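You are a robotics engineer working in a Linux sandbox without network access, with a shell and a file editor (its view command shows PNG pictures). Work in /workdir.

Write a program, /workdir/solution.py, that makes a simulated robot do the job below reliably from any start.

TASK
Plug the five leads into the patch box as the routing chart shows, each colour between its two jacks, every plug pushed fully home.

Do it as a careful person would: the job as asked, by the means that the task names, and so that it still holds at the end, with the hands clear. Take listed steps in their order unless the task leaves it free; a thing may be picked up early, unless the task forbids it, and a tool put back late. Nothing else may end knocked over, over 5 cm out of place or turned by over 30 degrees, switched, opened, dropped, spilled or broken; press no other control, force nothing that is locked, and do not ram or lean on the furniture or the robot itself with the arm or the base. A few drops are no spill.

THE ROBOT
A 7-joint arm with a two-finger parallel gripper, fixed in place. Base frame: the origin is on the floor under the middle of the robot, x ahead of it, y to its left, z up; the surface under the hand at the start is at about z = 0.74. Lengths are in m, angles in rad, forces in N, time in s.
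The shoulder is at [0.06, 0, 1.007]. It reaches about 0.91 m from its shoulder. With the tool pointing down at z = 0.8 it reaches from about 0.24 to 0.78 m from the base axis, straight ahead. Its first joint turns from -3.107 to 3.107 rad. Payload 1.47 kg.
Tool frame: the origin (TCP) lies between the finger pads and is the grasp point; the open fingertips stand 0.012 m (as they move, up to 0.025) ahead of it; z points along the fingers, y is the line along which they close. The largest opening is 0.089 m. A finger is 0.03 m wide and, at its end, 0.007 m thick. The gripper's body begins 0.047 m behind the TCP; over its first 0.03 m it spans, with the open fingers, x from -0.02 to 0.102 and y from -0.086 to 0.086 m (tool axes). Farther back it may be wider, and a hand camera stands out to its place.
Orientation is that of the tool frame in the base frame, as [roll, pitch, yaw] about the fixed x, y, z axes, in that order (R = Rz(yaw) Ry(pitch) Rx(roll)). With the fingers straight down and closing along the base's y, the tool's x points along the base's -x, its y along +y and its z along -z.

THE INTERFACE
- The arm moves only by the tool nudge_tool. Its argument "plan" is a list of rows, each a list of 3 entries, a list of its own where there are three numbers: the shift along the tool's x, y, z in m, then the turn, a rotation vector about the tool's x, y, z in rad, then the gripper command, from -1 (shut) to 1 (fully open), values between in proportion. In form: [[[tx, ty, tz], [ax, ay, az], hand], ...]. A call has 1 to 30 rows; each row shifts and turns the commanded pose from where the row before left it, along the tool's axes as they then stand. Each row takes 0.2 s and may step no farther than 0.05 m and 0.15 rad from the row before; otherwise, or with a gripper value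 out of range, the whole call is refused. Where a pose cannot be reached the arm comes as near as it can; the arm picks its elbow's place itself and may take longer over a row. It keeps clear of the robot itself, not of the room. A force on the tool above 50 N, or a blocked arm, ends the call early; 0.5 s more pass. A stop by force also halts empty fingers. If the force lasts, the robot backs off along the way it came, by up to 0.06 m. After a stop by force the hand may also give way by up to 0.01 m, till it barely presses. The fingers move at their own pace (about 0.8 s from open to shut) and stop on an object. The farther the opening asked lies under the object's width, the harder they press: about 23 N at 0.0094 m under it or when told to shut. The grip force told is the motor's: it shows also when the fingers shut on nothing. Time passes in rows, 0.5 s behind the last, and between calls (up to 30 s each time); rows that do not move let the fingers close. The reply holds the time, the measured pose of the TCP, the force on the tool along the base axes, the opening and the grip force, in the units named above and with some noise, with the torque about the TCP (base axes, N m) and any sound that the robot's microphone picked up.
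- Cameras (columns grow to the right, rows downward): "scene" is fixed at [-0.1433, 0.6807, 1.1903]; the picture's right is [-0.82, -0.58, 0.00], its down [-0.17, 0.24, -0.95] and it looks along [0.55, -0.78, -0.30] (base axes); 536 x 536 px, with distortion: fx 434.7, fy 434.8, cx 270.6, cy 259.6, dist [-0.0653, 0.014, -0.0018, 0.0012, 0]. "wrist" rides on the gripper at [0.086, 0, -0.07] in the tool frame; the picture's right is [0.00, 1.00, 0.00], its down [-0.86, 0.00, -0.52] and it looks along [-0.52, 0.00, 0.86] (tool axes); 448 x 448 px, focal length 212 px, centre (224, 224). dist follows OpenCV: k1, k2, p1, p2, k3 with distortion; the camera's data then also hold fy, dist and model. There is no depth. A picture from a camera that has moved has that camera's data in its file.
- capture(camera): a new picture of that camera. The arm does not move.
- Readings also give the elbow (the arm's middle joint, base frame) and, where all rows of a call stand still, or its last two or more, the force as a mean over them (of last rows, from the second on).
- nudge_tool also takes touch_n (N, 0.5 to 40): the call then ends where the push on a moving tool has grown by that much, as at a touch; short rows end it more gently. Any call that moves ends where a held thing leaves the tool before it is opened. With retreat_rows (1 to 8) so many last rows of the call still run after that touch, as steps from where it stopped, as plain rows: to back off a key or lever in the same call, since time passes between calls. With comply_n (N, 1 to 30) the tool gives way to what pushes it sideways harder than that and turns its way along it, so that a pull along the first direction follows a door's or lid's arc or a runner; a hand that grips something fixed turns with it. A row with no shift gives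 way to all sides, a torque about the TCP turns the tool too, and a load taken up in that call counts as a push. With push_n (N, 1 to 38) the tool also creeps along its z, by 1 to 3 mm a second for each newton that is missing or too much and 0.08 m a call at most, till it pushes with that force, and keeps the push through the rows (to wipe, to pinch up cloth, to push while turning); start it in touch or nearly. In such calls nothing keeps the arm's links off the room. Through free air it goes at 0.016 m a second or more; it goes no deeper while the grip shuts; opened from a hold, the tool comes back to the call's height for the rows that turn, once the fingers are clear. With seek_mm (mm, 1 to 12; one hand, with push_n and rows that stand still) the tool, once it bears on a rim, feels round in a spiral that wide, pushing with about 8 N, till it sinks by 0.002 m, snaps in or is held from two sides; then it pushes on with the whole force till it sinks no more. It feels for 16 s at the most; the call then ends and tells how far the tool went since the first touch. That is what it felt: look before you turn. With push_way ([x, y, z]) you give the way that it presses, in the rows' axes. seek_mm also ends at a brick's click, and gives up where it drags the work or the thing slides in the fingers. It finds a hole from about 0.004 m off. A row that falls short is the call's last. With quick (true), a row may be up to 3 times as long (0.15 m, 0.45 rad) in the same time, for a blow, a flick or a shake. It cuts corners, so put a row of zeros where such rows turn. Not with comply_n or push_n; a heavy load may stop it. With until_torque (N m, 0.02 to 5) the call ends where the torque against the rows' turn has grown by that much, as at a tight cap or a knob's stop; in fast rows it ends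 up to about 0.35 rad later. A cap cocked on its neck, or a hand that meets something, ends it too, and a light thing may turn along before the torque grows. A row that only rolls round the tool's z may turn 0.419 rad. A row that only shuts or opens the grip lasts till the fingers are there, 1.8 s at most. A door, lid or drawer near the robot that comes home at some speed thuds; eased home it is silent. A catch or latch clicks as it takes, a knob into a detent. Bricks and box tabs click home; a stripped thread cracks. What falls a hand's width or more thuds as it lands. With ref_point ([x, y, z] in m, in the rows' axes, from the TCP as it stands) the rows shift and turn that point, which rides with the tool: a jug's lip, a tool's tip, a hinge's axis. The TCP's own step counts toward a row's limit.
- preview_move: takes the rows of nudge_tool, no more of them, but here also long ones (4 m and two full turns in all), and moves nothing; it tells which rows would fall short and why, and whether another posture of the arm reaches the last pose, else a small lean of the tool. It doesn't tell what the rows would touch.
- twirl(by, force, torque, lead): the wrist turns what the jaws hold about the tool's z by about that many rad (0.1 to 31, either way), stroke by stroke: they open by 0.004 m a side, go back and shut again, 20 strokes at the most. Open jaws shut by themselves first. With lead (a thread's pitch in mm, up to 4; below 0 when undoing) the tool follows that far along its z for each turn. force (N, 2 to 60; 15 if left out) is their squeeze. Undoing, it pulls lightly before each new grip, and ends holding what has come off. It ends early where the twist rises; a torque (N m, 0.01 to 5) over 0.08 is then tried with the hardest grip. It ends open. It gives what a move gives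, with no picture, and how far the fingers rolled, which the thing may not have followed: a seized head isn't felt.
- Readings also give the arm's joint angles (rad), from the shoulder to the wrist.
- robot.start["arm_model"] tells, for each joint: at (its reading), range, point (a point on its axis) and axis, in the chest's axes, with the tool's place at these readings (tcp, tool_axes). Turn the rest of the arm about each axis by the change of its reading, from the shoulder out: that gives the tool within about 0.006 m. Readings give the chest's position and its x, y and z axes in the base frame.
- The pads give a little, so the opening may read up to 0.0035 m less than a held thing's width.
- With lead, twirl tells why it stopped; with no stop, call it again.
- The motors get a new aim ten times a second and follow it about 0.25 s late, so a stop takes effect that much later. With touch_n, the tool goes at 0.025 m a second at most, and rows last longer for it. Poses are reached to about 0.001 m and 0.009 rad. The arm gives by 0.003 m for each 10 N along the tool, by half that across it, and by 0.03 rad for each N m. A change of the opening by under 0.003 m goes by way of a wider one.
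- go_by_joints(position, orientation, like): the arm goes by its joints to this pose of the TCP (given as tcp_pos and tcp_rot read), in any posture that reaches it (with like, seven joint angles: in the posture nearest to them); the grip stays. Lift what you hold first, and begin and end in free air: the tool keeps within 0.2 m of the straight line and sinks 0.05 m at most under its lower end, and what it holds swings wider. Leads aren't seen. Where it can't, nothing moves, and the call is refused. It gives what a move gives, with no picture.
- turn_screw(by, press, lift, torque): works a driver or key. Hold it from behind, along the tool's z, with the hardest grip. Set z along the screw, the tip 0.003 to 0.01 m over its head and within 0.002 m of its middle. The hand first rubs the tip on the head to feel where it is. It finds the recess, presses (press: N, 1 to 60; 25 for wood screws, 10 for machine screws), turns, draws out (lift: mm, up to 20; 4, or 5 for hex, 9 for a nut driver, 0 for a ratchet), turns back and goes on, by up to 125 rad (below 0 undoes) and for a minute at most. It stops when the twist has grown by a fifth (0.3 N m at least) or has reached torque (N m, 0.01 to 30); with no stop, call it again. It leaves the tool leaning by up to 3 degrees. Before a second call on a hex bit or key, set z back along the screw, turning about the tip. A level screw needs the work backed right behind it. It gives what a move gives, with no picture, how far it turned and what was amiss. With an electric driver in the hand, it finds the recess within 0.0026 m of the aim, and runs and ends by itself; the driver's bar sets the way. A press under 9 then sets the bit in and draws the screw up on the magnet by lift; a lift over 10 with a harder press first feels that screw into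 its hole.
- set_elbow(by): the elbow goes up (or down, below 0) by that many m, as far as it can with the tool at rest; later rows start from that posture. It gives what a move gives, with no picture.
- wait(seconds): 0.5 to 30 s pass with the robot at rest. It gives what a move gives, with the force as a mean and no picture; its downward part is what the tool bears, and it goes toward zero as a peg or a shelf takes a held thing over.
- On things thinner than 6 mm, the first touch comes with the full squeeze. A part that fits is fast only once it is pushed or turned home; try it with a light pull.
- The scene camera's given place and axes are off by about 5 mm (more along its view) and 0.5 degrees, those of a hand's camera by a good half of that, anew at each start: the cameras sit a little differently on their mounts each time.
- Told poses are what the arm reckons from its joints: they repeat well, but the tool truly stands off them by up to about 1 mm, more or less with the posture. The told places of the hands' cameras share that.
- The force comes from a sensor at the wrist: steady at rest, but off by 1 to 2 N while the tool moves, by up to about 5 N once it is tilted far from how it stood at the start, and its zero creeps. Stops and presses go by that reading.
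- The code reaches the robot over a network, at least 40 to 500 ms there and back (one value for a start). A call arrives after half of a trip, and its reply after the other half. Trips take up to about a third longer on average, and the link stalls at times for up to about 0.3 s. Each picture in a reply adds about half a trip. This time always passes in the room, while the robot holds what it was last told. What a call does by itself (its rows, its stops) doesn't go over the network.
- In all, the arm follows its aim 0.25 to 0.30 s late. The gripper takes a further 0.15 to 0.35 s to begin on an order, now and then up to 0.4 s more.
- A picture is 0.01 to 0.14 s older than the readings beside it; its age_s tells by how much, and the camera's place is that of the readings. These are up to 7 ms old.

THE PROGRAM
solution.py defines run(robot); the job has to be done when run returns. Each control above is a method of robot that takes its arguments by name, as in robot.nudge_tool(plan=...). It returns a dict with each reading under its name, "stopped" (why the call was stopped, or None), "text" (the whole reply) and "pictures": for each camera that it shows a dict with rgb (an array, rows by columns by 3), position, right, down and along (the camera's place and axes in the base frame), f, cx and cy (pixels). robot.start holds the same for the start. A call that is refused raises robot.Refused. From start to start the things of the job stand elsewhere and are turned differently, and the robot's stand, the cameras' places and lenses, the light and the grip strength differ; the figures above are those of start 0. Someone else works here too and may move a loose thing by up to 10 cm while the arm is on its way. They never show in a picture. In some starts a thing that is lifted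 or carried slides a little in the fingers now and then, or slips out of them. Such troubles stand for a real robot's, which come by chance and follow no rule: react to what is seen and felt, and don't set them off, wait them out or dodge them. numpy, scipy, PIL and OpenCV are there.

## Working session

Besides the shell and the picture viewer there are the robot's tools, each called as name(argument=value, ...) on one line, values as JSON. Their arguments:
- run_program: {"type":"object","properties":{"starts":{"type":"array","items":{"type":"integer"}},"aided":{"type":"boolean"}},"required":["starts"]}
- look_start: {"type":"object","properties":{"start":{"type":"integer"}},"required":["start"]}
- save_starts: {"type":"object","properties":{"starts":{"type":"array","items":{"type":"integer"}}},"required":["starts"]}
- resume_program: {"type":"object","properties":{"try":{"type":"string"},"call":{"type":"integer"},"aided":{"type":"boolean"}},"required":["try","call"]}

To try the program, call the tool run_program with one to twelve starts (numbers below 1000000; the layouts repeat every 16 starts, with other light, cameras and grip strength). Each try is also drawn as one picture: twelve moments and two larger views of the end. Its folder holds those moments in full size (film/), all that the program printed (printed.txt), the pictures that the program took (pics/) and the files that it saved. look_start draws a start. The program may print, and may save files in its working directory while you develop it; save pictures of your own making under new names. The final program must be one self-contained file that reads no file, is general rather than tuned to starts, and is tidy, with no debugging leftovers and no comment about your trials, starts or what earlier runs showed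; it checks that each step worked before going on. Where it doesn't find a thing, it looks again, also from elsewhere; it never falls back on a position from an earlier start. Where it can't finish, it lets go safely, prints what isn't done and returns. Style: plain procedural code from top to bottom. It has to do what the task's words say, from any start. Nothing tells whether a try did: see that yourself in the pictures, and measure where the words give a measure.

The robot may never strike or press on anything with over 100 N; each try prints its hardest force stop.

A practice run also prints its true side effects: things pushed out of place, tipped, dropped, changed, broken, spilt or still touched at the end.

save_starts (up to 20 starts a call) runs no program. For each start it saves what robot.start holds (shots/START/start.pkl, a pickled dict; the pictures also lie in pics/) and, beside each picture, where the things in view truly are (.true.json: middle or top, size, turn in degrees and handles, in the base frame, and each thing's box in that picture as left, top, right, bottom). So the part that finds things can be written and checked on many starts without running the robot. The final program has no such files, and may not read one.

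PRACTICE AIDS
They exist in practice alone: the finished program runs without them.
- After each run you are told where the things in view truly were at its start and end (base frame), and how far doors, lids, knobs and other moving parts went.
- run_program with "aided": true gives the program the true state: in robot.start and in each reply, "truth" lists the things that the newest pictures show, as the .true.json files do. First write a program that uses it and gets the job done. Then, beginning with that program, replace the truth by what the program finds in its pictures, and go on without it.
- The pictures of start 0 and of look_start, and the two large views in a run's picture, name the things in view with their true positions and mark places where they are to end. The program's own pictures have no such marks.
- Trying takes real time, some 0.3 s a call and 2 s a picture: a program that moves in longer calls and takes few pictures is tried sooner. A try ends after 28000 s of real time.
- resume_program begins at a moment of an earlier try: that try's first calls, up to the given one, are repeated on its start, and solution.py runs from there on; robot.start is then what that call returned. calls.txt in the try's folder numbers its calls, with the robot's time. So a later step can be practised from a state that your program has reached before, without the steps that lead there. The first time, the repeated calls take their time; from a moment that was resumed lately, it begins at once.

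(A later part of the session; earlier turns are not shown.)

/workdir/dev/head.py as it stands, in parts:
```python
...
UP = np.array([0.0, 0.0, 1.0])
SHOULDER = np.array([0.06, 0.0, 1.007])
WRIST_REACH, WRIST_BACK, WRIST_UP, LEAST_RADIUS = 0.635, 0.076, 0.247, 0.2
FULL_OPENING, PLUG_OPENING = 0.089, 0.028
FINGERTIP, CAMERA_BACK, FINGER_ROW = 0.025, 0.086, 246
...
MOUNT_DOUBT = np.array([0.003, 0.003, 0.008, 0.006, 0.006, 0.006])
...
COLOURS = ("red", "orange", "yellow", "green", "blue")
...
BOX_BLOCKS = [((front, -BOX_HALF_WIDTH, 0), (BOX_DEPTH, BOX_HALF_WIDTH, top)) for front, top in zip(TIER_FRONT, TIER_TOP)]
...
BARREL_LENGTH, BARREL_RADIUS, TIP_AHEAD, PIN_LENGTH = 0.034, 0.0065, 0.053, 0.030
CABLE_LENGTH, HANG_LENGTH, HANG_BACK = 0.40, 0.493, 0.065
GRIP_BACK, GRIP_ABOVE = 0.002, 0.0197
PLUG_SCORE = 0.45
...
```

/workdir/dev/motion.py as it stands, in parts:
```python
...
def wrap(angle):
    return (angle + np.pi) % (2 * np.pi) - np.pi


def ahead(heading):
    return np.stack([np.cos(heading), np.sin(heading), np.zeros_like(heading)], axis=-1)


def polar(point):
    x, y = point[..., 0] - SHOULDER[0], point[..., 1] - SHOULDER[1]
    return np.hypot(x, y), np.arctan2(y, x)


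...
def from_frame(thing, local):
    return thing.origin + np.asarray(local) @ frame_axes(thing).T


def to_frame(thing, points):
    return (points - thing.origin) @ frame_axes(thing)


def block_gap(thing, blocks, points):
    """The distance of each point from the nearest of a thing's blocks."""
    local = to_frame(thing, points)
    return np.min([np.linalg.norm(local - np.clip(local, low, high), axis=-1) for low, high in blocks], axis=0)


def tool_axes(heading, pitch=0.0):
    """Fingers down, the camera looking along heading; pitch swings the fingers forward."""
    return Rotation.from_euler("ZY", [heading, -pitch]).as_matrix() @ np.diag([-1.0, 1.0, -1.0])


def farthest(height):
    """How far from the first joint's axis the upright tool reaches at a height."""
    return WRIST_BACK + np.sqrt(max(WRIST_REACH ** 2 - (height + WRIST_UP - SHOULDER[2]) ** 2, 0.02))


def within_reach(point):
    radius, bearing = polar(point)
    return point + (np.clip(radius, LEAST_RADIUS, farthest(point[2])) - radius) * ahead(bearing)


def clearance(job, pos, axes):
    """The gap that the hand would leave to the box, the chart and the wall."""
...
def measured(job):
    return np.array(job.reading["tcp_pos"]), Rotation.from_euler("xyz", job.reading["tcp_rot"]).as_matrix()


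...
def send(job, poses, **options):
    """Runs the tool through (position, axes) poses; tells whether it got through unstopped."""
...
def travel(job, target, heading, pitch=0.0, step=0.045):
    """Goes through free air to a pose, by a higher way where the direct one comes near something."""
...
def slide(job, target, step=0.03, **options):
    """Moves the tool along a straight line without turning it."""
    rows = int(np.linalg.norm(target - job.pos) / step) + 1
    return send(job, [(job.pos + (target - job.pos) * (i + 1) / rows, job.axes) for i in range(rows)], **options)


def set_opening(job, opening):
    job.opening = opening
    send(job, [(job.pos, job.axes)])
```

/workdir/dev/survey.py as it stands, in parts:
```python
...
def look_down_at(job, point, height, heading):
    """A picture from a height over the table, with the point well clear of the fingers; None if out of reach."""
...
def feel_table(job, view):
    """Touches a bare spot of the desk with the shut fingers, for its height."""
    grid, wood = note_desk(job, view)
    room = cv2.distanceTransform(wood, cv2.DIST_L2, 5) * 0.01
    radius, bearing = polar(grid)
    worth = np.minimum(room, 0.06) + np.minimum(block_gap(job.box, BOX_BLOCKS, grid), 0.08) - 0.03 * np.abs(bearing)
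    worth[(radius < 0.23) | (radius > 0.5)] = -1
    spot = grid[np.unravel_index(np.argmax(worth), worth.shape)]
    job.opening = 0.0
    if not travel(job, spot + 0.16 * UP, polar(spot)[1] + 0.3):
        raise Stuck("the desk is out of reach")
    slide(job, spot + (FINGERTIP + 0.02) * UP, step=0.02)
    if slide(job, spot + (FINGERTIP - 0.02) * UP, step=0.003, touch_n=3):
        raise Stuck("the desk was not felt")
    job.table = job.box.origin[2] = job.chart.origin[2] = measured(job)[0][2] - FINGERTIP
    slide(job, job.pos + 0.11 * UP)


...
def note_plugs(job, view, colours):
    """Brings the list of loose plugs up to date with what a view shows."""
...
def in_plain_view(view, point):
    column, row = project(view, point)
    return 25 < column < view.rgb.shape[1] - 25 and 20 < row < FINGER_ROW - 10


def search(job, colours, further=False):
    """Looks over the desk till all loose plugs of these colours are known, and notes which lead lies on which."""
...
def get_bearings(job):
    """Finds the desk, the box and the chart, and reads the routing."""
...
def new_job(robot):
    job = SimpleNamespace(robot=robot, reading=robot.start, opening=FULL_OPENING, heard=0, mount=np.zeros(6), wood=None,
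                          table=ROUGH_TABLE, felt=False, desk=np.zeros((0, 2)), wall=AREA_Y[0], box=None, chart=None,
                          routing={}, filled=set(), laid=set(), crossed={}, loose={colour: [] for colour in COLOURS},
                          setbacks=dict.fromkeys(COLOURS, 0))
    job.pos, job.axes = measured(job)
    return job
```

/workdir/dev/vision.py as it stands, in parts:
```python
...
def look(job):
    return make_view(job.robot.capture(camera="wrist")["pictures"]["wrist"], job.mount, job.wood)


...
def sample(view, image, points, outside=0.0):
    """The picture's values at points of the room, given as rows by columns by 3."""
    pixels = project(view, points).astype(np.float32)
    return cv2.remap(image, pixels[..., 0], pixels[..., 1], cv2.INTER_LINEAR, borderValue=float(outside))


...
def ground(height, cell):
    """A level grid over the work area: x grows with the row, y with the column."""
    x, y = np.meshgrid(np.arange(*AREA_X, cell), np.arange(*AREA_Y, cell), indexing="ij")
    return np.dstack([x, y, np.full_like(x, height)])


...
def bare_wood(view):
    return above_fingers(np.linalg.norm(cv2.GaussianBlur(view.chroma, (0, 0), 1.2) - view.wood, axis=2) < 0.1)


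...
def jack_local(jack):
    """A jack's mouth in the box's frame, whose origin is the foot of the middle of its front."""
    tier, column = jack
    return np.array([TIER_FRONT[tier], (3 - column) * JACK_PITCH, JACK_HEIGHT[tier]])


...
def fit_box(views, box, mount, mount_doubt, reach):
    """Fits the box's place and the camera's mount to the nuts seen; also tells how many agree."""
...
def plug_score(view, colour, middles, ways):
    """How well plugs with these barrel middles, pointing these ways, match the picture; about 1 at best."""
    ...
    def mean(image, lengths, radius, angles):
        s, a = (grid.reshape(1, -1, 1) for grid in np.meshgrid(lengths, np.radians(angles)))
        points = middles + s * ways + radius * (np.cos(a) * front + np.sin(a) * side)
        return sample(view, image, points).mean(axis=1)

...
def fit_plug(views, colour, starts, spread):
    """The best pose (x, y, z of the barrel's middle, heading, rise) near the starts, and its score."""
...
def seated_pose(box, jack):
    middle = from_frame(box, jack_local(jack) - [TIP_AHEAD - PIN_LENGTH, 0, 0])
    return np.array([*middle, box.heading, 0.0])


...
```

run_program(starts=[208,209,211,212,213,214,217,218,219,221,222,223], aided=true)

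```text
start 208: the program ran to its end; ended at 38 s after 23 calls; force stops 0; side effects: none; picture: runs/008_start208/film.png
truly, at the start (base frame, m): blue lead middle [0.479, -0.317, 0.742]; blue plug middle [0.47, -0.171, 0.746], turned -6.0 degrees; blue plug middle [0.509, -0.179, 0.746], turned 174.0 degrees; orange lead middle [0.301, -0.177, 0.743]; orange plug middle [0.278, -0.046, 0.746], turned -158.0 degrees; orange plug middle [0.316, -0.033, 0.746], turned -148.0 degrees; green lead middle [0.586, -0.329, 0.745]; green plug middle [0.588, -0.188, 0.746], turned 177.0 degrees; green plug middle [0.633, -0.197, 0.746], turned 155.0 degrees; red lead middle [0.334, -0.296, 0.742]; red plug middle [0.322, -0.153, 0.747], turned -10.0 degrees; red plug middle [0.361, -0.155, 0.746], turned -157.0 degrees; yellow lead middle [0.41, -0.334, 0.742]; yellow plug middle [0.392, -0.191, 0.746], turned -169.0 degrees; yellow plug middle [0.432, -0.192, 0.746], turned -136.0 degrees; patch box middle [0.499, 0.074, 0.792], turned -93.0 degrees
truly, at the end (base frame, m): blue lead middle [0.479, -0.317, 0.742]; blue plug middle [0.47, -0.171, 0.746], turned -6.0 degrees; blue plug middle [0.509, -0.179, 0.746], turned 174.0 degrees; orange lead middle [0.301, -0.177, 0.743]; orange plug middle [0.278, -0.046, 0.746], turned -158.0 degrees; orange plug middle [0.316, -0.033, 0.746], turned -148.0 degrees; green lead middle [0.586, -0.329, 0.745]; green plug middle [0.588, -0.188, 0.746], turned 177.0 degrees; green plug middle [0.633, -0.197, 0.746], turned 155.0 degrees; red lead middle [0.334, -0.296, 0.742]; red plug middle [0.322, -0.153, 0.747], turned -10.0 degrees; red plug middle [0.361, -0.155, 0.746], turned -157.0 degrees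; yellow lead middle [0.41, -0.334, 0.742]; yellow plug middle [0.392, -0.191, 0.746], turned -169.0 degrees; yellow plug middle [0.432, -0.192, 0.746], turned -136.0 degrees; routing chart middle [0.748, 0.095, 0.879], turned -91.0 degrees

start 209: the program ran to its end; ended at 39 s after 22 calls; force stops 0; side effects: none; picture: runs/008_start209/film.png
truly, at the start (base frame, m): blue lead middle [0.592, -0.313, 0.742]; blue plug middle [0.572, -0.171, 0.746], turned -10.0 degrees; blue plug middle [0.612, -0.171, 0.746], turned -5.0 degrees; orange lead middle [0.312, -0.335, 0.742]; orange plug middle [0.328, -0.193, 0.746], turned 170.0 degrees; orange plug middle [0.366, -0.203, 0.746], turned -166.0 degrees; green lead middle [0.693, -0.29, 0.742]; green plug middle [0.69, -0.147, 0.746], turned -14.0 degrees; green plug middle [0.73, -0.152, 0.746], turned -178.0 degrees; red lead middle [0.395, -0.335, 0.742]; red plug middle [0.417, -0.194, 0.746], turned -23.0 degrees; red plug middle [0.455, -0.205, 0.746], turned -171.0 degrees; yellow lead middle [0.525, -0.3, 0.742]; yellow plug middle [0.502, -0.159, 0.746], turned -174.0 degrees; yellow plug middle [0.542, -0.158, 0.746], turned -143.0 degrees
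truly, at the end (base frame, m): blue lead middle [0.592, -0.313, 0.742]; blue plug middle [0.572, -0.171, 0.746], turned -10.0 degrees; blue plug middle [0.612, -0.171, 0.746], turned -5.0 degrees; orange lead middle [0.312, -0.335, 0.742]; orange plug middle [0.328, -0.193, 0.746], turned 170.0 degrees; orange plug middle [0.366, -0.203, 0.746], turned -166.0 degrees; green lead middle [0.693, -0.29, 0.742]; green plug middle [0.69, -0.147, 0.746], turned -14.0 degrees; green plug middle [0.73, -0.152, 0.746], turned -178.0 degrees; red lead middle [0.395, -0.335, 0.742]; red plug middle [0.417, -0.194, 0.746], turned -23.0 degrees; red plug middle [0.455, -0.205, 0.746], turned -171.0 degrees; yellow lead middle [0.525, -0.3, 0.742]; yellow plug middle [0.502, -0.159, 0.746], turned -174.0 degrees; yellow plug middle [0.542, -0.158, 0.746], turned -143.0 degrees; patch box middle [0.588, 0.154, 0.792], turned -83.0 degrees

start 211: the program ran to its end; ended at 37 s after 23 calls; force stops 0; side effects: none; picture: runs/008_start211/film.png
truly, at the start (base frame, m): blue lead middle [0.503, -0.25, 0.742]; blue plug middle [0.474, -0.109, 0.746], turned -5.0 degrees; blue plug middle [0.514, -0.107, 0.746], turned -3.0 degrees; orange lead middle [0.236, -0.296, 0.742]; orange plug middle [0.235, -0.152, 0.746], turned 174.0 degrees; orange plug middle [0.275, -0.158, 0.746], turned -25.0 degrees; green lead middle [0.64, -0.279, 0.742]; green plug middle [0.589, -0.145, 0.746], turned 6.0 degrees; green plug middle [0.628, -0.136, 0.746], turned -158.0 degrees; red lead middle [0.25, -0.184, 0.747]; red plug middle [0.265, -0.047, 0.746], turned 179.0 degrees; red plug middle [0.308, -0.053, 0.746], turned 154.0 degrees; yellow lead middle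 [0.394, -0.248, 0.742]; yellow plug middle [0.393, -0.105, 0.746], turned 178.0 degrees; yellow plug middle [0.433, -0.11, 0.746], turned -152.0 degrees; patch box middle [0.473, 0.145, 0.792], turned -97.0 degrees
truly, at the end (base frame, m): blue lead middle [0.503, -0.25, 0.742]; blue plug middle [0.474, -0.109, 0.746], turned -5.0 degrees; blue plug middle [0.514, -0.107, 0.746], turned -3.0 degrees; orange plug middle [0.235, -0.152, 0.746], turned 174.0 degrees; orange plug middle [0.275, -0.158, 0.746], turned -25.0 degrees; green lead middle [0.64, -0.279, 0.742]; green plug middle [0.589, -0.145, 0.746], turned 6.0 degrees; green plug middle [0.628, -0.136, 0.746], turned -158.0 degrees; red lead middle [0.25, -0.184, 0.747]; red plug middle [0.265, -0.047, 0.746], turned 179.0 degrees; red plug middle [0.308, -0.053, 0.746], turned 154.0 degrees; yellow lead middle [0.394, -0.248, 0.742]; yellow plug middle [0.393, -0.105, 0.746], turned 178.0 degrees; yellow plug middle [0.433, -0.11, 0.746], turned -152.0 degrees; patch box middle [0.473, 0.145, 0.792], turned -97.0 degrees; routing chart middle [0.734, 0.192, 0.879], turned -98.0 degrees

start 212: the program ran to its end; ended at 43 s after 23 calls; force stops 0; side effects: none; picture: runs/008_start212/film.png
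truly, at the start (base frame, m): blue lead middle [0.475, -0.242, 0.742]; blue plug middle [0.473, -0.099, 0.746], turned -16.0 degrees; blue plug middle [0.513, -0.104, 0.746], turned -14.0 degrees; orange lead middle [0.223, -0.15, 0.742]; orange plug middle [0.245, -0.008, 0.746], turned 168.0 degrees; orange plug middle [0.284, -0.02, 0.746], turned -162.0 degrees; green lead middle [0.563, -0.305, 0.742]; green plug middle [0.552, -0.165, 0.746], turned -11.0 degrees; green plug middle [0.592, -0.171, 0.746], turned 176.0 degrees; red lead middle [0.342, -0.261, 0.742]; red plug middle [0.315, -0.12, 0.746], turned -8.0 degrees; red plug middle [0.355, -0.118, 0.746], turned -151.0 degrees; yellow lead middle [0.399, -0.252, 0.742]; yellow plug middle [0.389, -0.109, 0.746], turned -179.0 degrees; yellow plug middle [0.429, -0.112, 0.746], turned -169.0 degrees; patch box middle [0.499, 0.181, 0.792], turned -91.0 degrees
truly, at the end (base frame, m): blue lead middle [0.475, -0.242, 0.742]; blue plug middle [0.473, -0.099, 0.746], turned -16.0 degrees; blue plug middle [0.513, -0.104, 0.746], turned -14.0 degrees; orange lead middle [0.223, -0.15, 0.742]; orange plug middle [0.245, -0.008, 0.746], turned 168.0 degrees; orange plug middle [0.284, -0.02, 0.746], turned -162.0 degrees; green lead middle [0.563, -0.305, 0.742]; green plug middle [0.552, -0.165, 0.746], turned -11.0 degrees; green plug middle [0.592, -0.171, 0.746], turned 176.0 degrees; red lead middle [0.342, -0.261, 0.742]; red plug middle [0.315, -0.12, 0.746], turned -8.0 degrees; red plug middle [0.355, -0.118, 0.746], turned -151.0 degrees; yellow lead middle [0.399, -0.252, 0.742]; yellow plug middle [0.389, -0.109, 0.746], turned -179.0 degrees; yellow plug middle [0.429, -0.112, 0.746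], turned -169.0 degrees; routing chart middle [0.766, 0.135, 0.879], turned -104.0 degrees

start 213: the program ran to its end; ended at 28 s after 22 calls; force stops 0; side effects: none; picture: runs/008_start213/film.png
truly, at the start (base frame, m): blue lead middle [0.531, -0.371, 0.742]; blue plug middle [0.519, -0.228, 0.746], turned -13.0 degrees; blue plug middle [0.559, -0.23, 0.746], turned -12.0 degrees; orange lead middle [0.301, -0.294, 0.742]; orange plug middle [0.275, -0.153, 0.746], turned -173.0 degrees; orange plug middle [0.315, -0.151, 0.746], turned -143.0 degrees; green lead middle [0.762, -0.339, 0.742]; green plug middle [0.709, -0.206, 0.746], turned 7.0 degrees; green plug middle [0.747, -0.197, 0.746], turned -157.0 degrees; red lead middle [0.369, -0.346, 0.742]; red plug middle [0.356, -0.203, 0.746], turned -10.0 degrees; red plug middle [0.396, -0.205, 0.746], turned -154.0 degrees; yellow lead middle [0.461, -0.405, 0.743]; yellow plug middle [0.441, -0.265, 0.746], turned 174.0 degrees; yellow plug middle [0.481, -0.271, 0.746], turned 178.0 degrees; patch box middle [0.488, 0.055, 0.792], turned -79.0 degrees
truly, at the end (base frame, m): blue lead middle [0.531, -0.371, 0.742]; blue plug middle [0.519, -0.228, 0.746], turned -13.0 degrees; blue plug middle [0.559, -0.23, 0.746], turned -12.0 degrees; orange lead middle [0.301, -0.294, 0.742]; orange plug middle [0.275, -0.153, 0.746], turned -173.0 degrees; orange plug middle [0.315, -0.151, 0.746], turned -143.0 degrees; green lead middle [0.762, -0.339, 0.742]; green plug middle [0.709, -0.206, 0.746], turned 7.0 degrees; green plug middle [0.747, -0.197, 0.746], turned -157.0 degrees; red lead middle [0.369, -0.346, 0.742]; yellow lead middle [0.461, -0.405, 0.743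]; yellow plug middle [0.441, -0.265, 0.746], turned 174.0 degrees; yellow plug middle [0.481, -0.271, 0.746], turned 178.0 degrees; patch box middle [0.488, 0.055, 0.792], turned -79.0 degrees; routing chart middle [0.777, 0.091, 0.879], turned -84.0 degrees

start 214: the program ran to its end; ended at 41 s after 23 calls; force stops 0; side effects: none; picture: runs/008_start214/film.png
truly, at the start (base frame, m): blue lead middle [0.558, -0.281, 0.742]; blue plug middle [0.524, -0.141, 0.746], turned -3.0 degrees; blue plug middle [0.563, -0.137, 0.746], turned 0.0 degrees; orange lead middle [0.344, -0.191, 0.744]; orange plug middle [0.282, -0.065, 0.746], turned -153.0 degrees; orange plug middle [0.319, -0.048, 0.746], turned -153.0 degrees; green lead middle [0.646, -0.29, 0.742]; green plug middle [0.652, -0.147, 0.746], turned -17.0 degrees; green plug middle [0.691, -0.154, 0.746], turned 179.0 degrees; red lead middle [0.39, -0.278, 0.742]; red plug middle [0.372, -0.135, 0.746], turned -8.0 degrees; red plug middle [0.412, -0.136, 0.746], turned -140.0 degrees; yellow lead middle [0.46, -0.275, 0.742]; yellow plug middle [0.442, -0.133, 0.746], turned -172.0 degrees; yellow plug middle [0.482, -0.134, 0.746], turned -139.0 degrees; patch box middle [0.519, 0.133, 0.792], turned -85.0 degrees
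truly, at the end (base frame, m): blue lead middle [0.558, -0.281, 0.742]; blue plug middle [0.524, -0.141, 0.746], turned -3.0 degrees; blue plug middle [0.563, -0.137, 0.746], turned 0.0 degrees; orange lead middle [0.344, -0.191, 0.744]; orange plug middle [0.282, -0.065, 0.746], turned -153.0 degrees; orange plug middle [0.319, -0.048, 0.746], turned -153.0 degrees; green lead middle [0.646, -0.29, 0.742]; green plug middle [0.652, -0.147, 0.746], turned -17.0 degrees; green plug middle [0.691, -0.154, 0.746], turned 179.0 degrees; red lead middle [0.39, -0.278, 0.742]; red plug middle [0.372, -0.135, 0.746], turned -8.0 degrees; red plug middle [0.412, -0.136, 0.746], turned -140.0 degrees; yellow lead middle [0.46, -0.275, 0.742]; yellow plug middle [0.442, -0.133, 0.746], turned -172.0 degrees; yellow plug middle [0.482, -0.134, 0.746], turned -139.0 degrees; patch box middle [0.519, 0.133, 0.792], turned -85.0 degrees

start 217: the program ran to its end; ended at 38 s after 22 calls; force stops 1, the hardest at 50 N; side effects: none; picture: runs/008_start217/film.png
truly, at the start (base frame, m): blue lead middle [0.483, -0.322, 0.742]; blue plug middle [0.469, -0.179, 0.746], turned -10.0 degrees; blue plug middle [0.509, -0.18, 0.746], turned -8.0 degrees; orange lead middle [0.259, -0.191, 0.744]; orange plug middle [0.229, -0.052, 0.746], turned -176.0 degrees; orange plug middle [0.269, -0.051, 0.746], turned -111.0 degrees; green lead middle [0.552, -0.344, 0.742]; green plug middle [0.556, -0.2, 0.746], turned -17.0 degrees; green plug middle [0.596, -0.207, 0.746], turned -180.0 degrees; red lead middle [0.25, -0.302, 0.742]; red plug middle [0.236, -0.159, 0.746], turned -13.0 degrees; red plug middle [0.276, -0.16, 0.747], turned -179.0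 degrees; yellow lead middle [0.383, -0.308, 0.742]; yellow plug middle [0.348, -0.169, 0.746], turned -169.0 degrees; yellow plug middle [0.388, -0.165, 0.746], turned -139.0 degrees
truly, at the end (base frame, m): blue lead middle [0.483, -0.322, 0.742]; blue plug middle [0.469, -0.179, 0.746], turned -10.0 degrees; blue plug middle [0.509, -0.18, 0.746], turned -8.0 degrees; orange lead middle [0.259, -0.191, 0.744]; orange plug middle [0.229, -0.052, 0.746], turned -176.0 degrees; orange plug middle [0.269, -0.051, 0.746], turned -111.0 degrees; green lead middle [0.552, -0.344, 0.742]; green plug middle [0.556, -0.2, 0.746], turned -17.0 degrees; green plug middle [0.596, -0.207, 0.746], turned -180.0 degrees; red lead middle [0.25, -0.302, 0.742]; red plug middle [0.236, -0.159, 0.746], turned -13.0 degrees; red plug middle [0.276, -0.16, 0.747], turned -179.0 degrees; yellow lead middle [0.383, -0.308, 0.742]; yellow plug middle [0.348, -0.169, 0.746], turned -169.0 degrees; yellow plug middle [0.388, -0.165, 0.746], turned -139.0 degrees; routing chart middle [0.776, 0.109, 0.879], turned -88.0 degrees

start 218: the program ran to its end; ended at 28 s after 22 calls; force stops 0; side effects: none; picture: runs/008_start218/film.png
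truly, at the start (base frame, m): blue lead middle [0.576, -0.324, 0.742]; blue plug middle [0.572, -0.18, 0.746], turned -15.0 degrees; blue plug middle [0.612, -0.185, 0.746], turned -12.0 degrees; orange lead middle [0.403, -0.196, 0.744]; orange plug middle [0.348, -0.075, 0.746], turned -143.0 degrees; orange plug middle [0.381, -0.053, 0.746], turned -143.0 degrees; green lead middle [0.75, -0.296, 0.742]; green plug middle [0.684, -0.169, 0.746], turned 12.0 degrees; green plug middle [0.721, -0.156, 0.746], turned -152.0 degrees; red lead middle [0.441, -0.313, 0.742]; red plug middle [0.427, -0.171, 0.746], turned -5.0 degrees; red plug middle [0.467, -0.172, 0.746], turned -148.0 degrees; yellow lead middle [0.518, -0.313, 0.742]; yellow plug middle [0.498, -0.171, 0.746], turned -175.0 degrees; yellow plug middle [0.538, -0.171, 0.746], turned -80.0 degrees; patch box middle [0.586, 0.124, 0.792], turned -86.0 degrees
truly, at the end (base frame, m): blue lead middle [0.576, -0.324, 0.742]; blue plug middle [0.572, -0.18, 0.746], turned -15.0 degrees; blue plug middle [0.612, -0.185, 0.746], turned -12.0 degrees; orange lead middle [0.403, -0.196, 0.744]; orange plug middle [0.348, -0.075, 0.746], turned -143.0 degrees; orange plug middle [0.381, -0.053, 0.746], turned -143.0 degrees; green lead middle [0.75, -0.296, 0.742]; green plug middle [0.684, -0.169, 0.746], turned 12.0 degrees; green plug middle [0.721, -0.156, 0.746], turned -152.0 degrees; red lead middle [0.441, -0.313, 0.742]; red plug middle [0.427, -0.171, 0.746], turned -5.0 degrees; red plug middle [0.467, -0.172, 0.746], turned -148.0 degrees; yellow lead middle [0.518, -0.313, 0.742]; yellow plug middle [0.498, -0.171, 0.746], turned -175.0 degrees; yellow plug middle [0.538, -0.171, 0.746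], turned -80.0 degrees; patch box middle [0.586, 0.124, 0.792], turned -86.0 degrees

start 219: the program ran to its end; ended at 42 s after 23 calls; force stops 0; side effects: none; picture: runs/008_start219/film.png
truly, at the start (base frame, m): blue lead middle [0.594, -0.309, 0.743]; blue plug middle [0.556, -0.18, 0.746], turned -180.0 degrees; blue plug middle [0.616, -0.156, 0.747], turned 20.0 degrees; orange lead middle [0.349, -0.33, 0.742]; orange plug middle [0.327, -0.189, 0.746], turned -167.0 degrees; orange plug middle [0.367, -0.188, 0.746], turned -134.0 degrees; green lead middle [0.631, -0.22, 0.743]; green plug middle [0.688, -0.087, 0.746], turned 146.0 degrees; green plug middle [0.722, -0.11, 0.746], turned 152.0 degrees; red lead middle [0.279, -0.177, 0.734]; red plug middle [0.33, -0.044, 0.746], turned 149.0 degrees; red plug middle [0.364, -0.064, 0.746], turned 149.0 degrees; yellow lead middle [0.462, -0.271, 0.742]; yellow plug middle [0.425, -0.132, 0.746], turned -168.0 degrees; yellow plug middle [0.465, -0.128, 0.746], turned -138.0 degrees; patch box middle [0.534, 0.115, 0.792], turned -91.0 degrees
truly, at the end (base frame, m): blue lead middle [0.594, -0.309, 0.743]; blue plug middle [0.556, -0.18, 0.746], turned -180.0 degrees; blue plug middle [0.616, -0.156, 0.747], turned 20.0 degrees; orange lead middle [0.349, -0.33, 0.742]; orange plug middle [0.367, -0.188, 0.746], turned -134.0 degrees; green lead middle [0.631, -0.22, 0.743]; green plug middle [0.688, -0.087, 0.746], turned 146.0 degrees; green plug middle [0.722, -0.11, 0.746], turned 152.0 degrees; red plug middle [0.33, -0.044, 0.746], turned 149.0 degrees; red plug middle [0.364, -0.064, 0.746], turned 149.0 degrees; yellow lead middle [0.462, -0.271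, 0.742]; yellow plug middle [0.425, -0.132, 0.746], turned -168.0 degrees; yellow plug middle [0.465, -0.128, 0.746], turned -138.0 degrees; patch box middle [0.534, 0.115, 0.792], turned -91.0 degrees

start 221: the program ran to its end; ended at 31 s after 22 calls; force stops 0; side effects: none; picture: runs/008_start221/film.png
truly, at the start (base frame, m): blue lead middle [0.491, -0.403, 0.742]; blue plug middle [0.471, -0.261, 0.746], turned -8.0 degrees; blue plug middle [0.511, -0.261, 0.746], turned -6.0 degrees; orange lead middle [0.292, -0.431, 0.744]; orange plug middle [0.222, -0.304, 0.746], turned -157.0 degrees; orange plug middle [0.258, -0.294, 0.746], turned -164.0 degrees; green lead middle [0.736, -0.388, 0.742]; green plug middle [0.648, -0.275, 0.746], turned 23.0 degrees; green plug middle [0.683, -0.255, 0.746], turned -141.0 degrees; red lead middle [0.301, -0.37, 0.747]; red plug middle [0.309, -0.232, 0.746], turned 178.0 degrees; red plug middle [0.345, -0.234, 0.746], turned 161.0 degrees; yellow lead middle [0.418, -0.413, 0.742]; yellow plug middle [0.398, -0.271, 0.746], turned -175.0 degrees; yellow plug middle [0.438, -0.271, 0.746], turned -80.0 degrees; patch box middle [0.436, 0.032, 0.792], turned -90.0 degrees
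truly, at the end (base frame, m): blue lead middle [0.491, -0.403, 0.742]; blue plug middle [0.471, -0.261, 0.746], turned -8.0 degrees; blue plug middle [0.511, -0.261, 0.746], turned -6.0 degrees; orange lead middle [0.292, -0.431, 0.744]; orange plug middle [0.222, -0.304, 0.746], turned -157.0 degrees; orange plug middle [0.258, -0.294, 0.746], turned -164.0 degrees; green lead middle [0.736, -0.388, 0.742]; green plug middle [0.648, -0.275, 0.746], turned 23.0 degrees; green plug middle [0.683, -0.255, 0.746], turned -141.0 degrees; red lead middle [0.301, -0.37, 0.747]; red plug middle [0.309, -0.232, 0.746], turned 178.0 degrees; red plug middle [0.345, -0.234, 0.746], turned 161.0 degrees; yellow lead middle [0.418, -0.413, 0.742]; yellow plug middle [0.398, -0.271, 0.746], turned -175.0 degrees; yellow plug middle [0.438, -0.271, 0.746], turned -80.0 degrees; routing chart middle [0.713, 0.043, 0.879], turned -106.0 degrees

start 222: the program ran to its end; ended at 46 s after 23 calls; force stops 0; side effects: none; picture: runs/008_start222/film.png
truly, at the start (base frame, m): blue lead middle [0.592, -0.281, 0.743]; blue plug middle [0.57, -0.139, 0.746], turned -177.0 degrees; blue plug middle [0.611, -0.139, 0.746], turned -173.0 degrees; orange lead middle [0.335, -0.256, 0.742]; orange plug middle [0.345, -0.113, 0.746], turned 173.0 degrees; orange plug middle [0.384, -0.122, 0.746], turned -157.0 degrees; green lead middle [0.647, -0.276, 0.744]; green plug middle [0.661, -0.134, 0.746], turned 173.0 degrees; green plug middle [0.698, -0.142, 0.746], turned 164.0 degrees; red lead middle [0.444, -0.263, 0.742]; red plug middle [0.424, -0.121, 0.746], turned -6.0 degrees; red plug middle [0.464, -0.121, 0.746], turned -144.0 degrees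; yellow lead middle [0.518, -0.263, 0.742]; yellow plug middle [0.498, -0.121, 0.746], turned -175.0 degrees; yellow plug middle [0.538, -0.121, 0.746], turned -80.0 degrees; patch box middle [0.534, 0.171, 0.792], turned -85.0 degrees
truly, at the end (base frame, m): blue lead middle [0.592, -0.281, 0.743]; blue plug middle [0.57, -0.139, 0.746], turned -177.0 degrees; blue plug middle [0.611, -0.139, 0.746], turned -173.0 degrees; orange lead middle [0.335, -0.256, 0.742]; orange plug middle [0.345, -0.113, 0.746], turned 173.0 degrees; orange plug middle [0.384, -0.122, 0.746], turned -157.0 degrees; green lead middle [0.647, -0.276, 0.744]; green plug middle [0.661, -0.134, 0.746], turned 173.0 degrees; green plug middle [0.698, -0.142, 0.746], turned 164.0 degrees; red lead middle [0.444, -0.263, 0.742]; red plug middle [0.424, -0.121, 0.746], turned -6.0 degrees; red plug middle [0.464, -0.121, 0.746], turned -144.0 degrees; yellow lead middle [0.518, -0.263, 0.742]; yellow plug middle [0.498, -0.121, 0.746], turned -175.0 degrees; yellow plug middle [0.538, -0.121, 0.746], turned -80.0 degrees; patch box middle [0.534, 0.171, 0.792], turned -85.0 degrees

start 223: the program ran to its end; ended at 32 s after 22 calls; force stops 0; side effects: none; picture: runs/008_start223/film.png
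truly, at the start (base frame, m): blue lead middle [0.507, -0.293, 0.742]; blue plug middle [0.472, -0.153, 0.746], turned -2.0 degrees; blue plug middle [0.511, -0.149, 0.746], turned 1.0 degrees; orange lead middle [0.252, -0.231, 0.742]; orange plug middle [0.233, -0.088, 0.746], turned -176.0 degrees; orange plug middle [0.273, -0.089, 0.746], turned -145.0 degrees; green lead middle [0.602, -0.32, 0.742]; green plug middle [0.629, -0.179, 0.746], turned -26.0 degrees; green plug middle [0.667, -0.192, 0.746], turned 171.0 degrees; red lead middle [0.346, -0.32, 0.742]; red plug middle [0.31, -0.181, 0.746], turned 1.0 degrees; red plug middle [0.35, -0.176, 0.746], turned -147.0 degrees; yellow lead middle [0.426, -0.301, 0.742]; yellow plug middle [0.391, -0.162, 0.746], turned -169.0 degrees; yellow plug middle [0.431, -0.157, 0.746], turned -138.0 degrees
truly, at the end (base frame, m): blue lead middle [0.507, -0.293, 0.742]; blue plug middle [0.472, -0.153, 0.746], turned -2.0 degrees; blue plug middle [0.511, -0.149, 0.746], turned 1.0 degrees; orange lead middle [0.252, -0.231, 0.742]; orange plug middle [0.273, -0.089, 0.746], turned -145.0 degrees; green lead middle [0.602, -0.32, 0.742]; green plug middle [0.629, -0.179, 0.746], turned -26.0 degrees; green plug middle [0.667, -0.192, 0.746], turned 171.0 degrees; red lead middle [0.346, -0.32, 0.742]; red plug middle [0.31, -0.181, 0.746], turned 1.0 degrees; red plug middle [0.35, -0.176, 0.746], turned -147.0 degrees; yellow lead middle [0.426, -0.301, 0.742]; yellow plug middle [0.391, -0.162, 0.746], turned -169.0 degrees; yellow plug middle [0.431, -0.157, 0.746], turned -138.0 degrees; routing chart middle [0.769, 0.085, 0.879], turned -90.0 degrees; patch box middle [0.486, 0.118, 0.792], turned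 -77.0 degrees
```

```bash
cd /workdir; for d in runs/008_*; do echo "== $d"; cut -c1-260 $d/out.txt | grep -v "^{'red"; done; cut -c1-220 runs/008_start217/calls.txt
```

```text
== runs/008_start208
stop [0.3193, 0.0596, 0.7651] stopped in row 9: the force on the tool changed by as much as was asked; the commanded pose now lies on the row's line, 
t 29 table 0.7401 box [0.3992 0.0794 0.7401] -0.055 chart [0.753 0.1   0.74 ] mount [-0.5 -0.1  3.6  4.9 -3.1 -6.5] wall -0.43 front 0.18
t 38 {'red': 2, 'orange': 2, 'yellow': 2, 'green': 2, 'blue': 2} {('red', 'orange'): 0.63, ('orange', 'red'): 0.49}
== runs/008_start209
stop [0.3295, -0.0005, 0.7646] stopped in row 9: the force on the tool changed by as much as was asked; the commanded pose now lies on the row's line, 
t 28 table 0.7396 box [0.489  0.1407 0.7396] 0.129 chart [0.849 0.133 0.74 ] mount [ 0.5  3.   3.   7.  -2.2 -0.7] wall -0.43 front 0.28
t 38 {'red': 2, 'orange': 2, 'yellow': 2, 'green': 2, 'blue': 2} {('red', 'orange'): 0.23, ('orange', 'red'): 0.38}
== runs/008_start211
stop [0.2805, 0.0698, 0.7645] stopped in row 9: the force on the tool changed by as much as was asked; the commanded pose now lies on the row's line, 
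t 29 table 0.7395 box [0.3748 0.1574 0.7395] -0.128 chart [0.741 0.195 0.739] mount [-2.4 -4.7 -0.5 -1.3  4.9 -1.8] wall -0.38 front 0.19
t 37 {'red': 2, 'orange': 2, 'yellow': 2, 'green': 2, 'blue': 2} {('red', 'orange'): 0.45, ('orange', 'red'): 0.86}
== runs/008_start212
stop [0.31, 0.08, 0.764] stopped in row 9: the force on the tool changed by as much as was asked; the commanded pose now lies on the row's line, 
t 33 table 0.7390 box [0.3967 0.1829 0.739 ] -0.019 chart [0.762 0.142 0.739] mount [-3.3  0.5  3.5 -3.4 -1.6 -2.6] wall -0.38 front 0.18
t 43 {'red': 2, 'orange': 2, 'yellow': 2, 'green': 2, 'blue': 2} {('red', 'orange'): 0.31, ('orange', 'red'): 0.41, ('orange', 'yellow'): 0.22}
== runs/008_start213
stop [0.3104, -0.0006, 0.7645] stopped in row 10: the force on the tool changed by as much as was asked; the commanded pose now lies on the row's line,
t 20 table 0.7395 box [0.3899 0.0339 0.7395] 0.200 chart [0.781 0.091 0.739] mount [ 1.1 -1.2 -4.9  0.2  1.7 -4.3] wall -0.48 front 0.24
t 28 {'red': 2, 'orange': 2, 'yellow': 2, 'green': 2, 'blue': 2} {('yellow', 'blue'): 0.48, ('blue', 'yellow'): 0.45}
== runs/008_start214
stop [0.3398, 0.0393, 0.7645] stopped in row 10: the force on the tool changed by as much as was asked; the commanded pose now lies on the row's line,
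t 31 table 0.7395 box [0.4179 0.1236 0.7395] 0.090 chart [0.82  0.165 0.739] mount [-0.8 -1.8 -1.4 -0.4  2.1 -4.2] wall -0.38 front 0.23
t 40 {'red': 2, 'orange': 2, 'yellow': 2, 'green': 2, 'blue': 2} {('red', 'orange'): 0.89, ('orange', 'red'): 0.59}
== runs/008_start217
stop [0.2692, 0.1003, 0.7648] stopped in row 9: the force on the tool passed its limit at 50 N (the readings are from after the stop); the commanded p
t 27 table 0.7398 box [0.3626 0.1262 0.7398] -0.229 chart [0.777 0.109 0.74 ] mount [-1.4 -0.7  2.1 -2.4  3.8 -3.2] wall -0.43 front 0.18
t 37 {'red': 2, 'orange': 2, 'yellow': 2, 'green': 2, 'blue': 2} {('red', 'orange'): 0.7, ('orange', 'red'): 0.57}
== runs/008_start218
stop [0.4199, 0.01, 0.7646] stopped in row 9: the force on the tool changed by as much as was asked; the commanded pose now lies on the row's line, 
t 20 table 0.7396 box [0.4867 0.1151 0.7396] 0.072 chart [0.884 0.15  0.74 ] mount [ 3.  -0.3  2.1  8.5 -2.8 -1.4] wall -0.43 front 0.29
t 28 {'red': 2, 'orange': 2, 'yellow': 2, 'green': 2, 'blue': 2} {('red', 'orange'): 0.74, ('orange', 'red'): 0.52}
== runs/008_start219
stop [0.3506, 0.0401, 0.765] stopped in row 9: the force on the tool changed by as much as was asked; the commanded pose now lies on the row's line, 
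t 33 table 0.7400 box [0.4355 0.1165 0.74  ] -0.027 chart [0.879 0.147 0.74 ] mount [ 1.5 -1.1 -5.3 -0.3 -2.2  1.9] wall -0.43 front 0.29
t 42 {'red': 2, 'orange': 2, 'yellow': 2, 'green': 2, 'blue': 2} {('red', 'orange'): 0.13, ('orange', 'red'): 0.34, ('green', 'blue'): 0.53, ('blue', 'green'): 0.26}
== runs/008_start221
stop [0.2603, -0.1212, 0.7645] stopped in row 10: the force on the tool changed by as much as was asked; the commanded pose now lies on the row's line,
t 22 table 0.7395 box [0.3361 0.032  0.7395] 0.001 chart [0.719 0.047 0.739] mount [ 0.3  0.2 -5.7  0.8 -1.2 -0.3] wall -0.52 front 0.19
t 31 {'red': 2, 'orange': 2, 'yellow': 2, 'green': 2, 'blue': 2} {('red', 'orange'): 0.73, ('orange', 'red'): 0.96}
== runs/008_start222
stop [0.3297, 0.0001, 0.7646] stopped in row 10: the force on the tool changed by as much as was asked; the commanded pose now lies on the row's line,
t 35 table 0.7396 box [0.4337 0.1632 0.7396] 0.088 chart [0.802 0.185 0.74 ] mount [-0.2  4.7  2.9 -0.7 -3.2  3.4] wall -0.38 front 0.27
t 45 {'red': 2, 'orange': 2, 'yellow': 2, 'green': 2, 'blue': 2} {('red', 'orange'): 0.12, ('orange', 'red'): 0.37, ('green', 'blue'): 0.67, ('blue', 'green'): 0.26}
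== runs/008_start223
stop [0.3093, -0.0, 0.7643] stopped in row 9: the force on the tool changed by as much as was asked; the commanded pose now lies on the row's line, 
t 23 table 0.7393 box [0.3873 0.0958 0.7393] 0.223 chart [0.771 0.089 0.739] mount [ 0.2 -1.6  0.8  2.2 -3.1  1. ] wall -0.43 front 0.18
t 32 {'red': 2, 'orange': 2, 'yellow': 2, 'green': 2, 'blue': 2} {('orange', 'red'): 0.32}
1 3.0 s nudge_tool
2 3.3 s capture
3 6.4 s nudge_tool
4 6.8 s capture
5 10.5 s nudge_tool
6 12.9 s nudge_tool
7 15.6 s nudge_tool
8 17.3 s nudge_tool
9 19.0 s nudge_tool
10 19.4 s capture
11 21.3 s nudge_tool
12 21.7 s capture
13 23.8 s nudge_tool
14 24.2 s capture
15 26.9 s nudge_tool
16 27.3 s capture
17 30.6 s nudge_tool
18 31.0 s capture
19 33.8 s nudge_tool
20 34.2 s capture
21 36.9 s nudge_tool
22 37.3 s capture
```

```bash
cd /workdir; python3 - <<'E'
import re
s=open('dev/survey.py').read()
s=s.replace("step=0.003, touch_n=3)","step=0.0012, touch_n=3)")
s=s.replace("slide(job, spot + (FINGERTIP + 0.02) * UP, step=0.02)","slide(job, spot + (FINGERTIP + 0.016) * UP, step=0.02)")
s=s.replace("setbacks=dict.fromkeys(COLOURS, 0))","setbacks=dict.fromkeys(COLOURS, 0), shunned=[])")
open('dev/survey.py','w').write(s)
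s=open('dev/head.py').read()
s=s.replace("CABLE_LENGTH, HANG_LENGTH, HANG_BACK = 0.40, 0.493, 0.065","CABLE_SPAN, HANG_LENGTH, HANG_BACK, HANG_PITCH = 0.32, 0.515, 0.05, 0.6")
open('dev/head.py','w').write(s)
E
cat > dev/work.py <<'E'


# ---------------------------------------------------------------- taking a plug

def grip_place(pose):
    return pose[:3] - GRIP_BACK * ahead(pose[3]) + GRIP_ABOVE * UP


def holding(job):
    return job.opening == 0 and 0.0095 < job.reading["gripper_width"] < 0.0145


def grip_cost(job, pose, view=None):
    """How awkward a plug is to take; from 1 on it is not worth trying."""
    place = grip_place(pose)
    radius = polar(place)[0]
    cost = 0.1 * radius + 30 * max(LEAST_RADIUS + 0.01 - radius, radius - farthest(place[2]) + 0.02, 0)
    cost += 100 * max(0.01 - clearance(job, place, tool_axes(pose[3])), 0)
    cost += 0.35 * sum(np.linalg.norm(pose[:3] - other) < 0.015 for other in job.shunned)
    if view:
        along, aside = np.meshgrid(np.linspace(-0.017, 0.013, 11), np.r_[-22:-9:2, 10:23:2] * 0.001)
        room = pose[:3] + along[..., None] * ahead(pose[3]) + aside[..., None] * ahead(pose[3] + np.pi / 2) - 0.003 * UP
        cost += np.max([sample(view, view.tints[colour], room) for colour in COLOURS], axis=0).mean()
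    return cost


def choose_plug(job, colour):
    """Looks closely at the loose plugs of a colour; gives the handiest one and the view of it, or None."""
    for effort in range(3):
        if effort:
            search(job, [colour], further=effort > 1)
        for known in sorted(job.loose[colour], key=lambda pose: grip_cost(job, pose)):
            view = look_down_at(job, known, known[2] - job.table + 0.15, known[3])
            if view:
                note_plugs(job, view, COLOURS)
                plugs = [pose for pose in job.loose[colour] if in_plain_view(view, pose[:3]) and grip_cost(job, pose, view) < 1]
                if plugs:
                    return min(plugs, key=lambda pose: grip_cost(job, pose, view)), view
    return None


def grip(job, pose):
    """Lowers the fingers round a plug and shuts them; tells whether they hold it."""
    place = grip_place(pose)
    job.opening = PLUG_OPENING
    if not travel(job, place + 0.02 * UP, pose[3], step=0.02):
        return False
    slide(job, place, step=0.0016, touch_n=4)
    if job.pos[2] < place[2] + 0.004:
        set_opening(job, 0.0)
    if holding(job):
        return True
    let_go(job)
    return False


def let_go(job):
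    """Opens the fingers and lifts the hand clear."""
    set_opening(job, PLUG_OPENING)
    slide(job, job.pos + 0.02 * UP, step=0.007)
    slide(job, within_reach(job.pos + 0.06 * UP), step=0.02)


def take_plug(job, colour, pose, view):
    """Checks the plug's pose from just above it and takes it."""
    if not travel(job, grip_place(pose) + 0.05 * UP, pose[3]):
        job.shunned.append(pose[:3])
        return False
    views = [view, look(job)]
    free, free_score = fit_plug(views, colour, [pose], [0.002, 0.002, 0.002, 0.05, 0.06])
    flat, flat_score = fit_plug(views[1:], colour, [pose], [0.002, 0.002, 0, 0.05, 0])
    note('take', colour=colour, first=pose, free=free, free_score=free_score, flat=flat, flat_score=flat_score)
    if min(flat_score, free_score) < PLUG_SCORE:
        return False
    pose = free if free[2] > flat[2] + 0.003 else flat
    job.shunned.append(pose[:3])
    return grip(job, pose)


# ---------------------------------------------------------------- carrying a lead

def hover_place(job, jack):
    """Where the hand waits with a plug, over the spot from which it goes into a jack."""
    return grip_place(seated_pose(job.box, jack)) - (PIN_LENGTH + 0.012) * ahead(job.box.heading) + 0.065 * UP


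def hang_heading(job, point, jack):
    """A heading near the radial one, on that side of the last joint's stop from which the jack is reached."""
    side = 1 if wrap(job.box.heading - polar(hover_place(job, jack))[1]) > 0 else -1
    return polar(point)[1] + 0.35 * side


def lift_clear(job):
    """Lifts the held plug till its lead hangs free, well inside the desk's edges."""
    inside = np.array([max(job.pos[0], job.desk[:, 0].min() + 0.19), max(job.pos[1], job.wall + 0.25), 0])
    radius, bearing = polar(inside)
    top = SHOULDER * [1, 1, 0] + np.clip(radius, 0.38, 0.54) * ahead(bearing) + (job.table + HANG_LENGTH + 0.07) * UP
    slide(job, within_reach(job.pos + 0.1 * UP), step=0.02)
    return holding(job) and travel(job, top, bearing + 0.35, HANG_PITCH, step=0.03) and holding(job)


def resting_spot(job, view, jacks):
    """A free spot for a lead's second plug, within the cable's span from the first jack, and the plug's heading there."""
    grid = ground(job.table, 0.005)
    rgb_free = cv2.medianBlur(bare_wood(view), 3)
    free = (sample(view, rgb_free, grid) > 0.5) & (block_gap(job.box, BOX_BLOCKS, grid) > 0)
    room = cv2.distanceTransform(free.astype(np.uint8), cv2.DIST_L2, 5) * 0.005
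    away = grid - from_frame(job.box, jack_local(jacks[0]) * [1, 1, 0] - [0.07, 0, 0])
    span, heading = np.linalg.norm(away, axis=2), np.arctan2(away[..., 1], away[..., 0])
    radius, bearing = polar(grid)
    last_joint = (heading - bearing) % (2 * np.pi) + bearing + wrap(job.box.heading - heading) - polar(hover_place(job, jacks[1]))[1]
    twisted = np.abs(last_joint - np.pi) > np.pi + 0.3
    worth = np.minimum(room, 0.07) + 0.1 * np.minimum(room, 0.12) - 0.02 * twisted - 0.02 * np.abs(bearing - polar(job.pos)[1])
    worth -= np.maximum(np.maximum(span - CABLE_SPAN, 0.2 - span), 0) + np.maximum(np.maximum(radius - 0.5, 0.25 - radius), 0)
    best = np.unravel_index(np.argmax(worth), worth.shape)
    note('spot', spot=grid[best], room=room[best], span=span[best], twisted=twisted[best], heading=heading[best])
    return grid[best], heading[best]


def lay_lead(job, colour, jacks):
    """Lifts the lead by the held plug and lays the other plug down on the way to the first jack."""
    job.loose[colour], job.crossed = [], {pair: value for pair, value in job.crossed.items() if colour not in pair}
    if not lift_clear(job):
        return False
    spot, heading = resting_spot(job, look(job), jacks)
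    tip = spot + 0.045 * ahead(heading)
    tool_heading = hang_heading(job, tip, jacks[0])
    over = tip + HANG_BACK * ahead(tool_heading) + HANG_LENGTH * UP
    for place, step in ((over + 0.07 * UP, 0.025), (over, 0.012), (over - 0.1 * (ahead(heading) + UP), 0.018)):
        if not (travel(job, place, tool_heading, HANG_PITCH, step) and holding(job)):
            return False
        note('lay', pic=look(job) and 0)
    job.loose[colour] = [np.array([*(spot + BARREL_RADIUS * UP), heading, 0.0])]
    job.laid.add(colour)
    return True


# ---------------------------------------------------------------- plugging in

def box_in_place(job, view):
    box, _, agreeing = fit_box([view], job.box, job.mount, MOUNT_DOUBT / 100, 0.006)
    note('boxcheck', agreeing=agreeing, shift=to_frame(job.box, box.origin), turn=box.heading - job.box.heading)
    return agreeing >= 3


def push_home(job, jack):
    """Pushes the held plug from just in front of a jack to its stop; tells whether it went all the way."""
    into = ahead(job.box.heading)
    home = job.pos + (PIN_LENGTH + 0.012) * into
    still, heard = [(job.pos, job.axes)], job.heard
    slide(job, home - 0.008 * into, step=0.002, touch_n=6)
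    short = (home - measured(job)[0]) @ into
    note('push1', short=short)
    if short > 0.016:
        send(job, [(job.pos, job.axes)] * 5, push_n=15, seek_mm=6, push_way=[-1, 0, 0])
        note('seek', short=(home - measured(job)[0]) @ into, text=job.reading['text'][:400])
    else:
        slide(job, home + 0.012 * into, step=0.0015, touch_n=15)
    send(job, [(job.pos, job.axes)] * 5, push_n=15, push_way=[-1, 0, 0])
    short = (home - measured(job)[0]) @ into
    note('push2', short=short, snaps=job.heard - heard, force=job.reading['ft_force'])
    return job.heard > heard or short < 0.002


def plug_in(job, colour, jack):
    """Brings the held plug to a jack and pushes it home."""
    hover = hover_place(job, jack)
    if not (travel(job, hover, job.box.heading, step=0.025) and holding(job)):
        return False
    if not box_in_place(job, look(job)):
        return False
    slide(job, hover - 0.065 * UP, step=0.005, touch_n=6)
    if not holding(job) or job.pos[2] > hover[2] - 0.06:
        return False
    look(job)
    return push_home(job, jack)


def seating(job, view, colour, jack):
    """How far a plug stands out of its jack, and how well it is seen there."""
    home = seated_pose(job.box, jack)
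    gaps = np.arange(-0.004, 0.032, 0.0005)
    way = ahead(job.box.heading)
    scores = plug_score(view, colour, home[:3] - gaps[:, None] * way, np.tile(way, (len(gaps), 1)))
    return gaps[np.argmax(scores)], scores.max()


def do_step(job, colour, jack):
    """Fetches a plug of the colour and plugs it into the jack; tells whether it is in."""
    chosen = choose_plug(job, colour)
    if not chosen or not take_plug(job, colour, *chosen):
        return False
    look(job)
    taken = job.pos
    job.loose[colour] = [pose for pose in job.loose[colour] if np.linalg.norm(grip_place(pose) - taken) > 0.015]
    if colour in job.laid:
        carried = slide(job, np.append(job.pos[:2], job.table + 0.16), step=0.02)
    else:
        carried = lay_lead(job, colour, job.routing[colour])
    done = carried and plug_in(job, colour, jack)
    let_go(job)
    if done:
        view = look(job)
        note('seated', jack=jack, seating=seating(job, view, colour, jack))
        job.filled.add(jack)
    return done


def next_step(job):
    """The colour and jack to do next, or None: leads on top go first, and no cable is draped before an empty jack."""
    pending = [(colour, jack) for colour in COLOURS for jack in job.routing[colour]
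               if jack not in job.filled and job.setbacks[colour] < 4]
    lower = [jack for _, jack in pending if jack[0] == 0]

    def rank(step):
        colour, jack = step
        covered = any(value > max(0.45, job.crossed[upper, under]) for (under, upper), value in job.crossed.items() if under == colour)
        drapes = (0, job.routing[colour][1][1]) in lower
        if jack[0] == 1:
            return (job.routing[colour][0] in lower) * 9 + drapes * 5, 0
        return 1 + 2 * covered + drapes, min([polar(pose[:3])[0] for pose in job.loose[colour]], default=1)

    return min(pending, key=rank, default=None)


def run(robot):
    job = new_job(robot)
    get_bearings(job)
    search(job, COLOURS)
    while step := next_step(job):
        note('step', step=step)
        if not do_step(job, *step):
            job.setbacks[step[0]] += 1
            note('FAILED', step=step)
    travel(job, np.array([0.36, 0.05, job.table + 0.4]), 0.4)
    look(job)
    print('filled', len(job.filled), job.setbacks)
E
cat > dev/tail.py <<'E'


import pickle, traceback
LOG, DEV = [], SimpleNamespace(job=None, out=None, calls=0, pics=0)
def _fmt(v):
    if isinstance(v, np.ndarray): return str(np.round(v, 4).tolist())
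    if isinstance(v, (float, np.floating)): return '%.4f' % v
    if isinstance(v, (tuple, list)): return '(' + ', '.join(_fmt(x) for x in v) + ')'
    return str(v)
def note(kind, **kw):
    LOG.append(dict(kind=kind, **kw))
    DEV.out.write('%5.0fs c%d p%d %s %s\n' % (DEV.job.reading['time'], DEV.calls, DEV.pics, kind, ' '.join('%s=%s' % (k, _fmt(v)) for k, v in kw.items()))); DEV.out.flush()
_run, _new_job = run, new_job
def new_job(robot):
    DEV.job = _new_job(robot); return DEV.job
def run(robot):
    DEV.out = open('out.txt', 'w')
    class R:
        start = robot.start
        Refused = robot.Refused
        def capture(self, camera):
            r = robot.capture(camera=camera); j = DEV.job; DEV.calls += 1; DEV.pics += 1
            import sys
            LOG.append({'kind': 'pic', 'n': DEV.pics, 'call': DEV.calls, 'by': sys._getframe(2).f_code.co_name, 'pic': r['pictures'][camera], 'truth': r.get('truth'), 'mount': j.mount, 'wood': j.wood, 'box': j.box, 'chart': j.chart, 'filled': set(j.filled), 'table': j.table, 'cmd': (j.pos, j.axes),
                        'reading': {k: v for k, v in j.reading.items() if k not in ('pictures', 'truth')}}); return r
        def nudge_tool(self, **kw):
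            r = robot.nudge_tool(**kw); DEV.calls += 1
            LOG.append({'kind': 'move', 'call': DEV.calls, 'opts': {k: v for k, v in kw.items() if k != 'plan'}, 'rows': len(kw['plan']), 'reading': {k: v for k, v in r.items() if k not in ('pictures', 'truth')}})
            if r['stopped'] and 'as much as was asked' not in r['stopped']: note('STOP', pos=r['tcp_pos'], why=r['stopped'][:150])
            if 'heard' in r['text'] and 'snap' not in r['text']: note('sound', what=r['text'].partition('heard')[2][:60].replace('\n', ' '))
            return r
        def __getattr__(self, name):
            DEV.calls += 1; return getattr(robot, name)
    try:
        _run(R())
    except Exception:
        DEV.out.write(traceback.format_exc()); print('CRASH')
    finally:
        DEV.job.robot = None; DEV.job.reading = None
        pickle.dump((LOG, DEV.job), open('log.pkl', 'wb')); DEV.out.close()
E
cat > dev/mk.sh <<'E'
#!/bin/bash
cd /workdir; cat dev/head.py dev/motion.py dev/vision.py dev/survey.py dev/work.py dev/tail.py > solution.py; python3 -m py_compile solution.py && echo built
E
chmod +x dev/mk.sh; dev/mk.sh
```

```text
built
```

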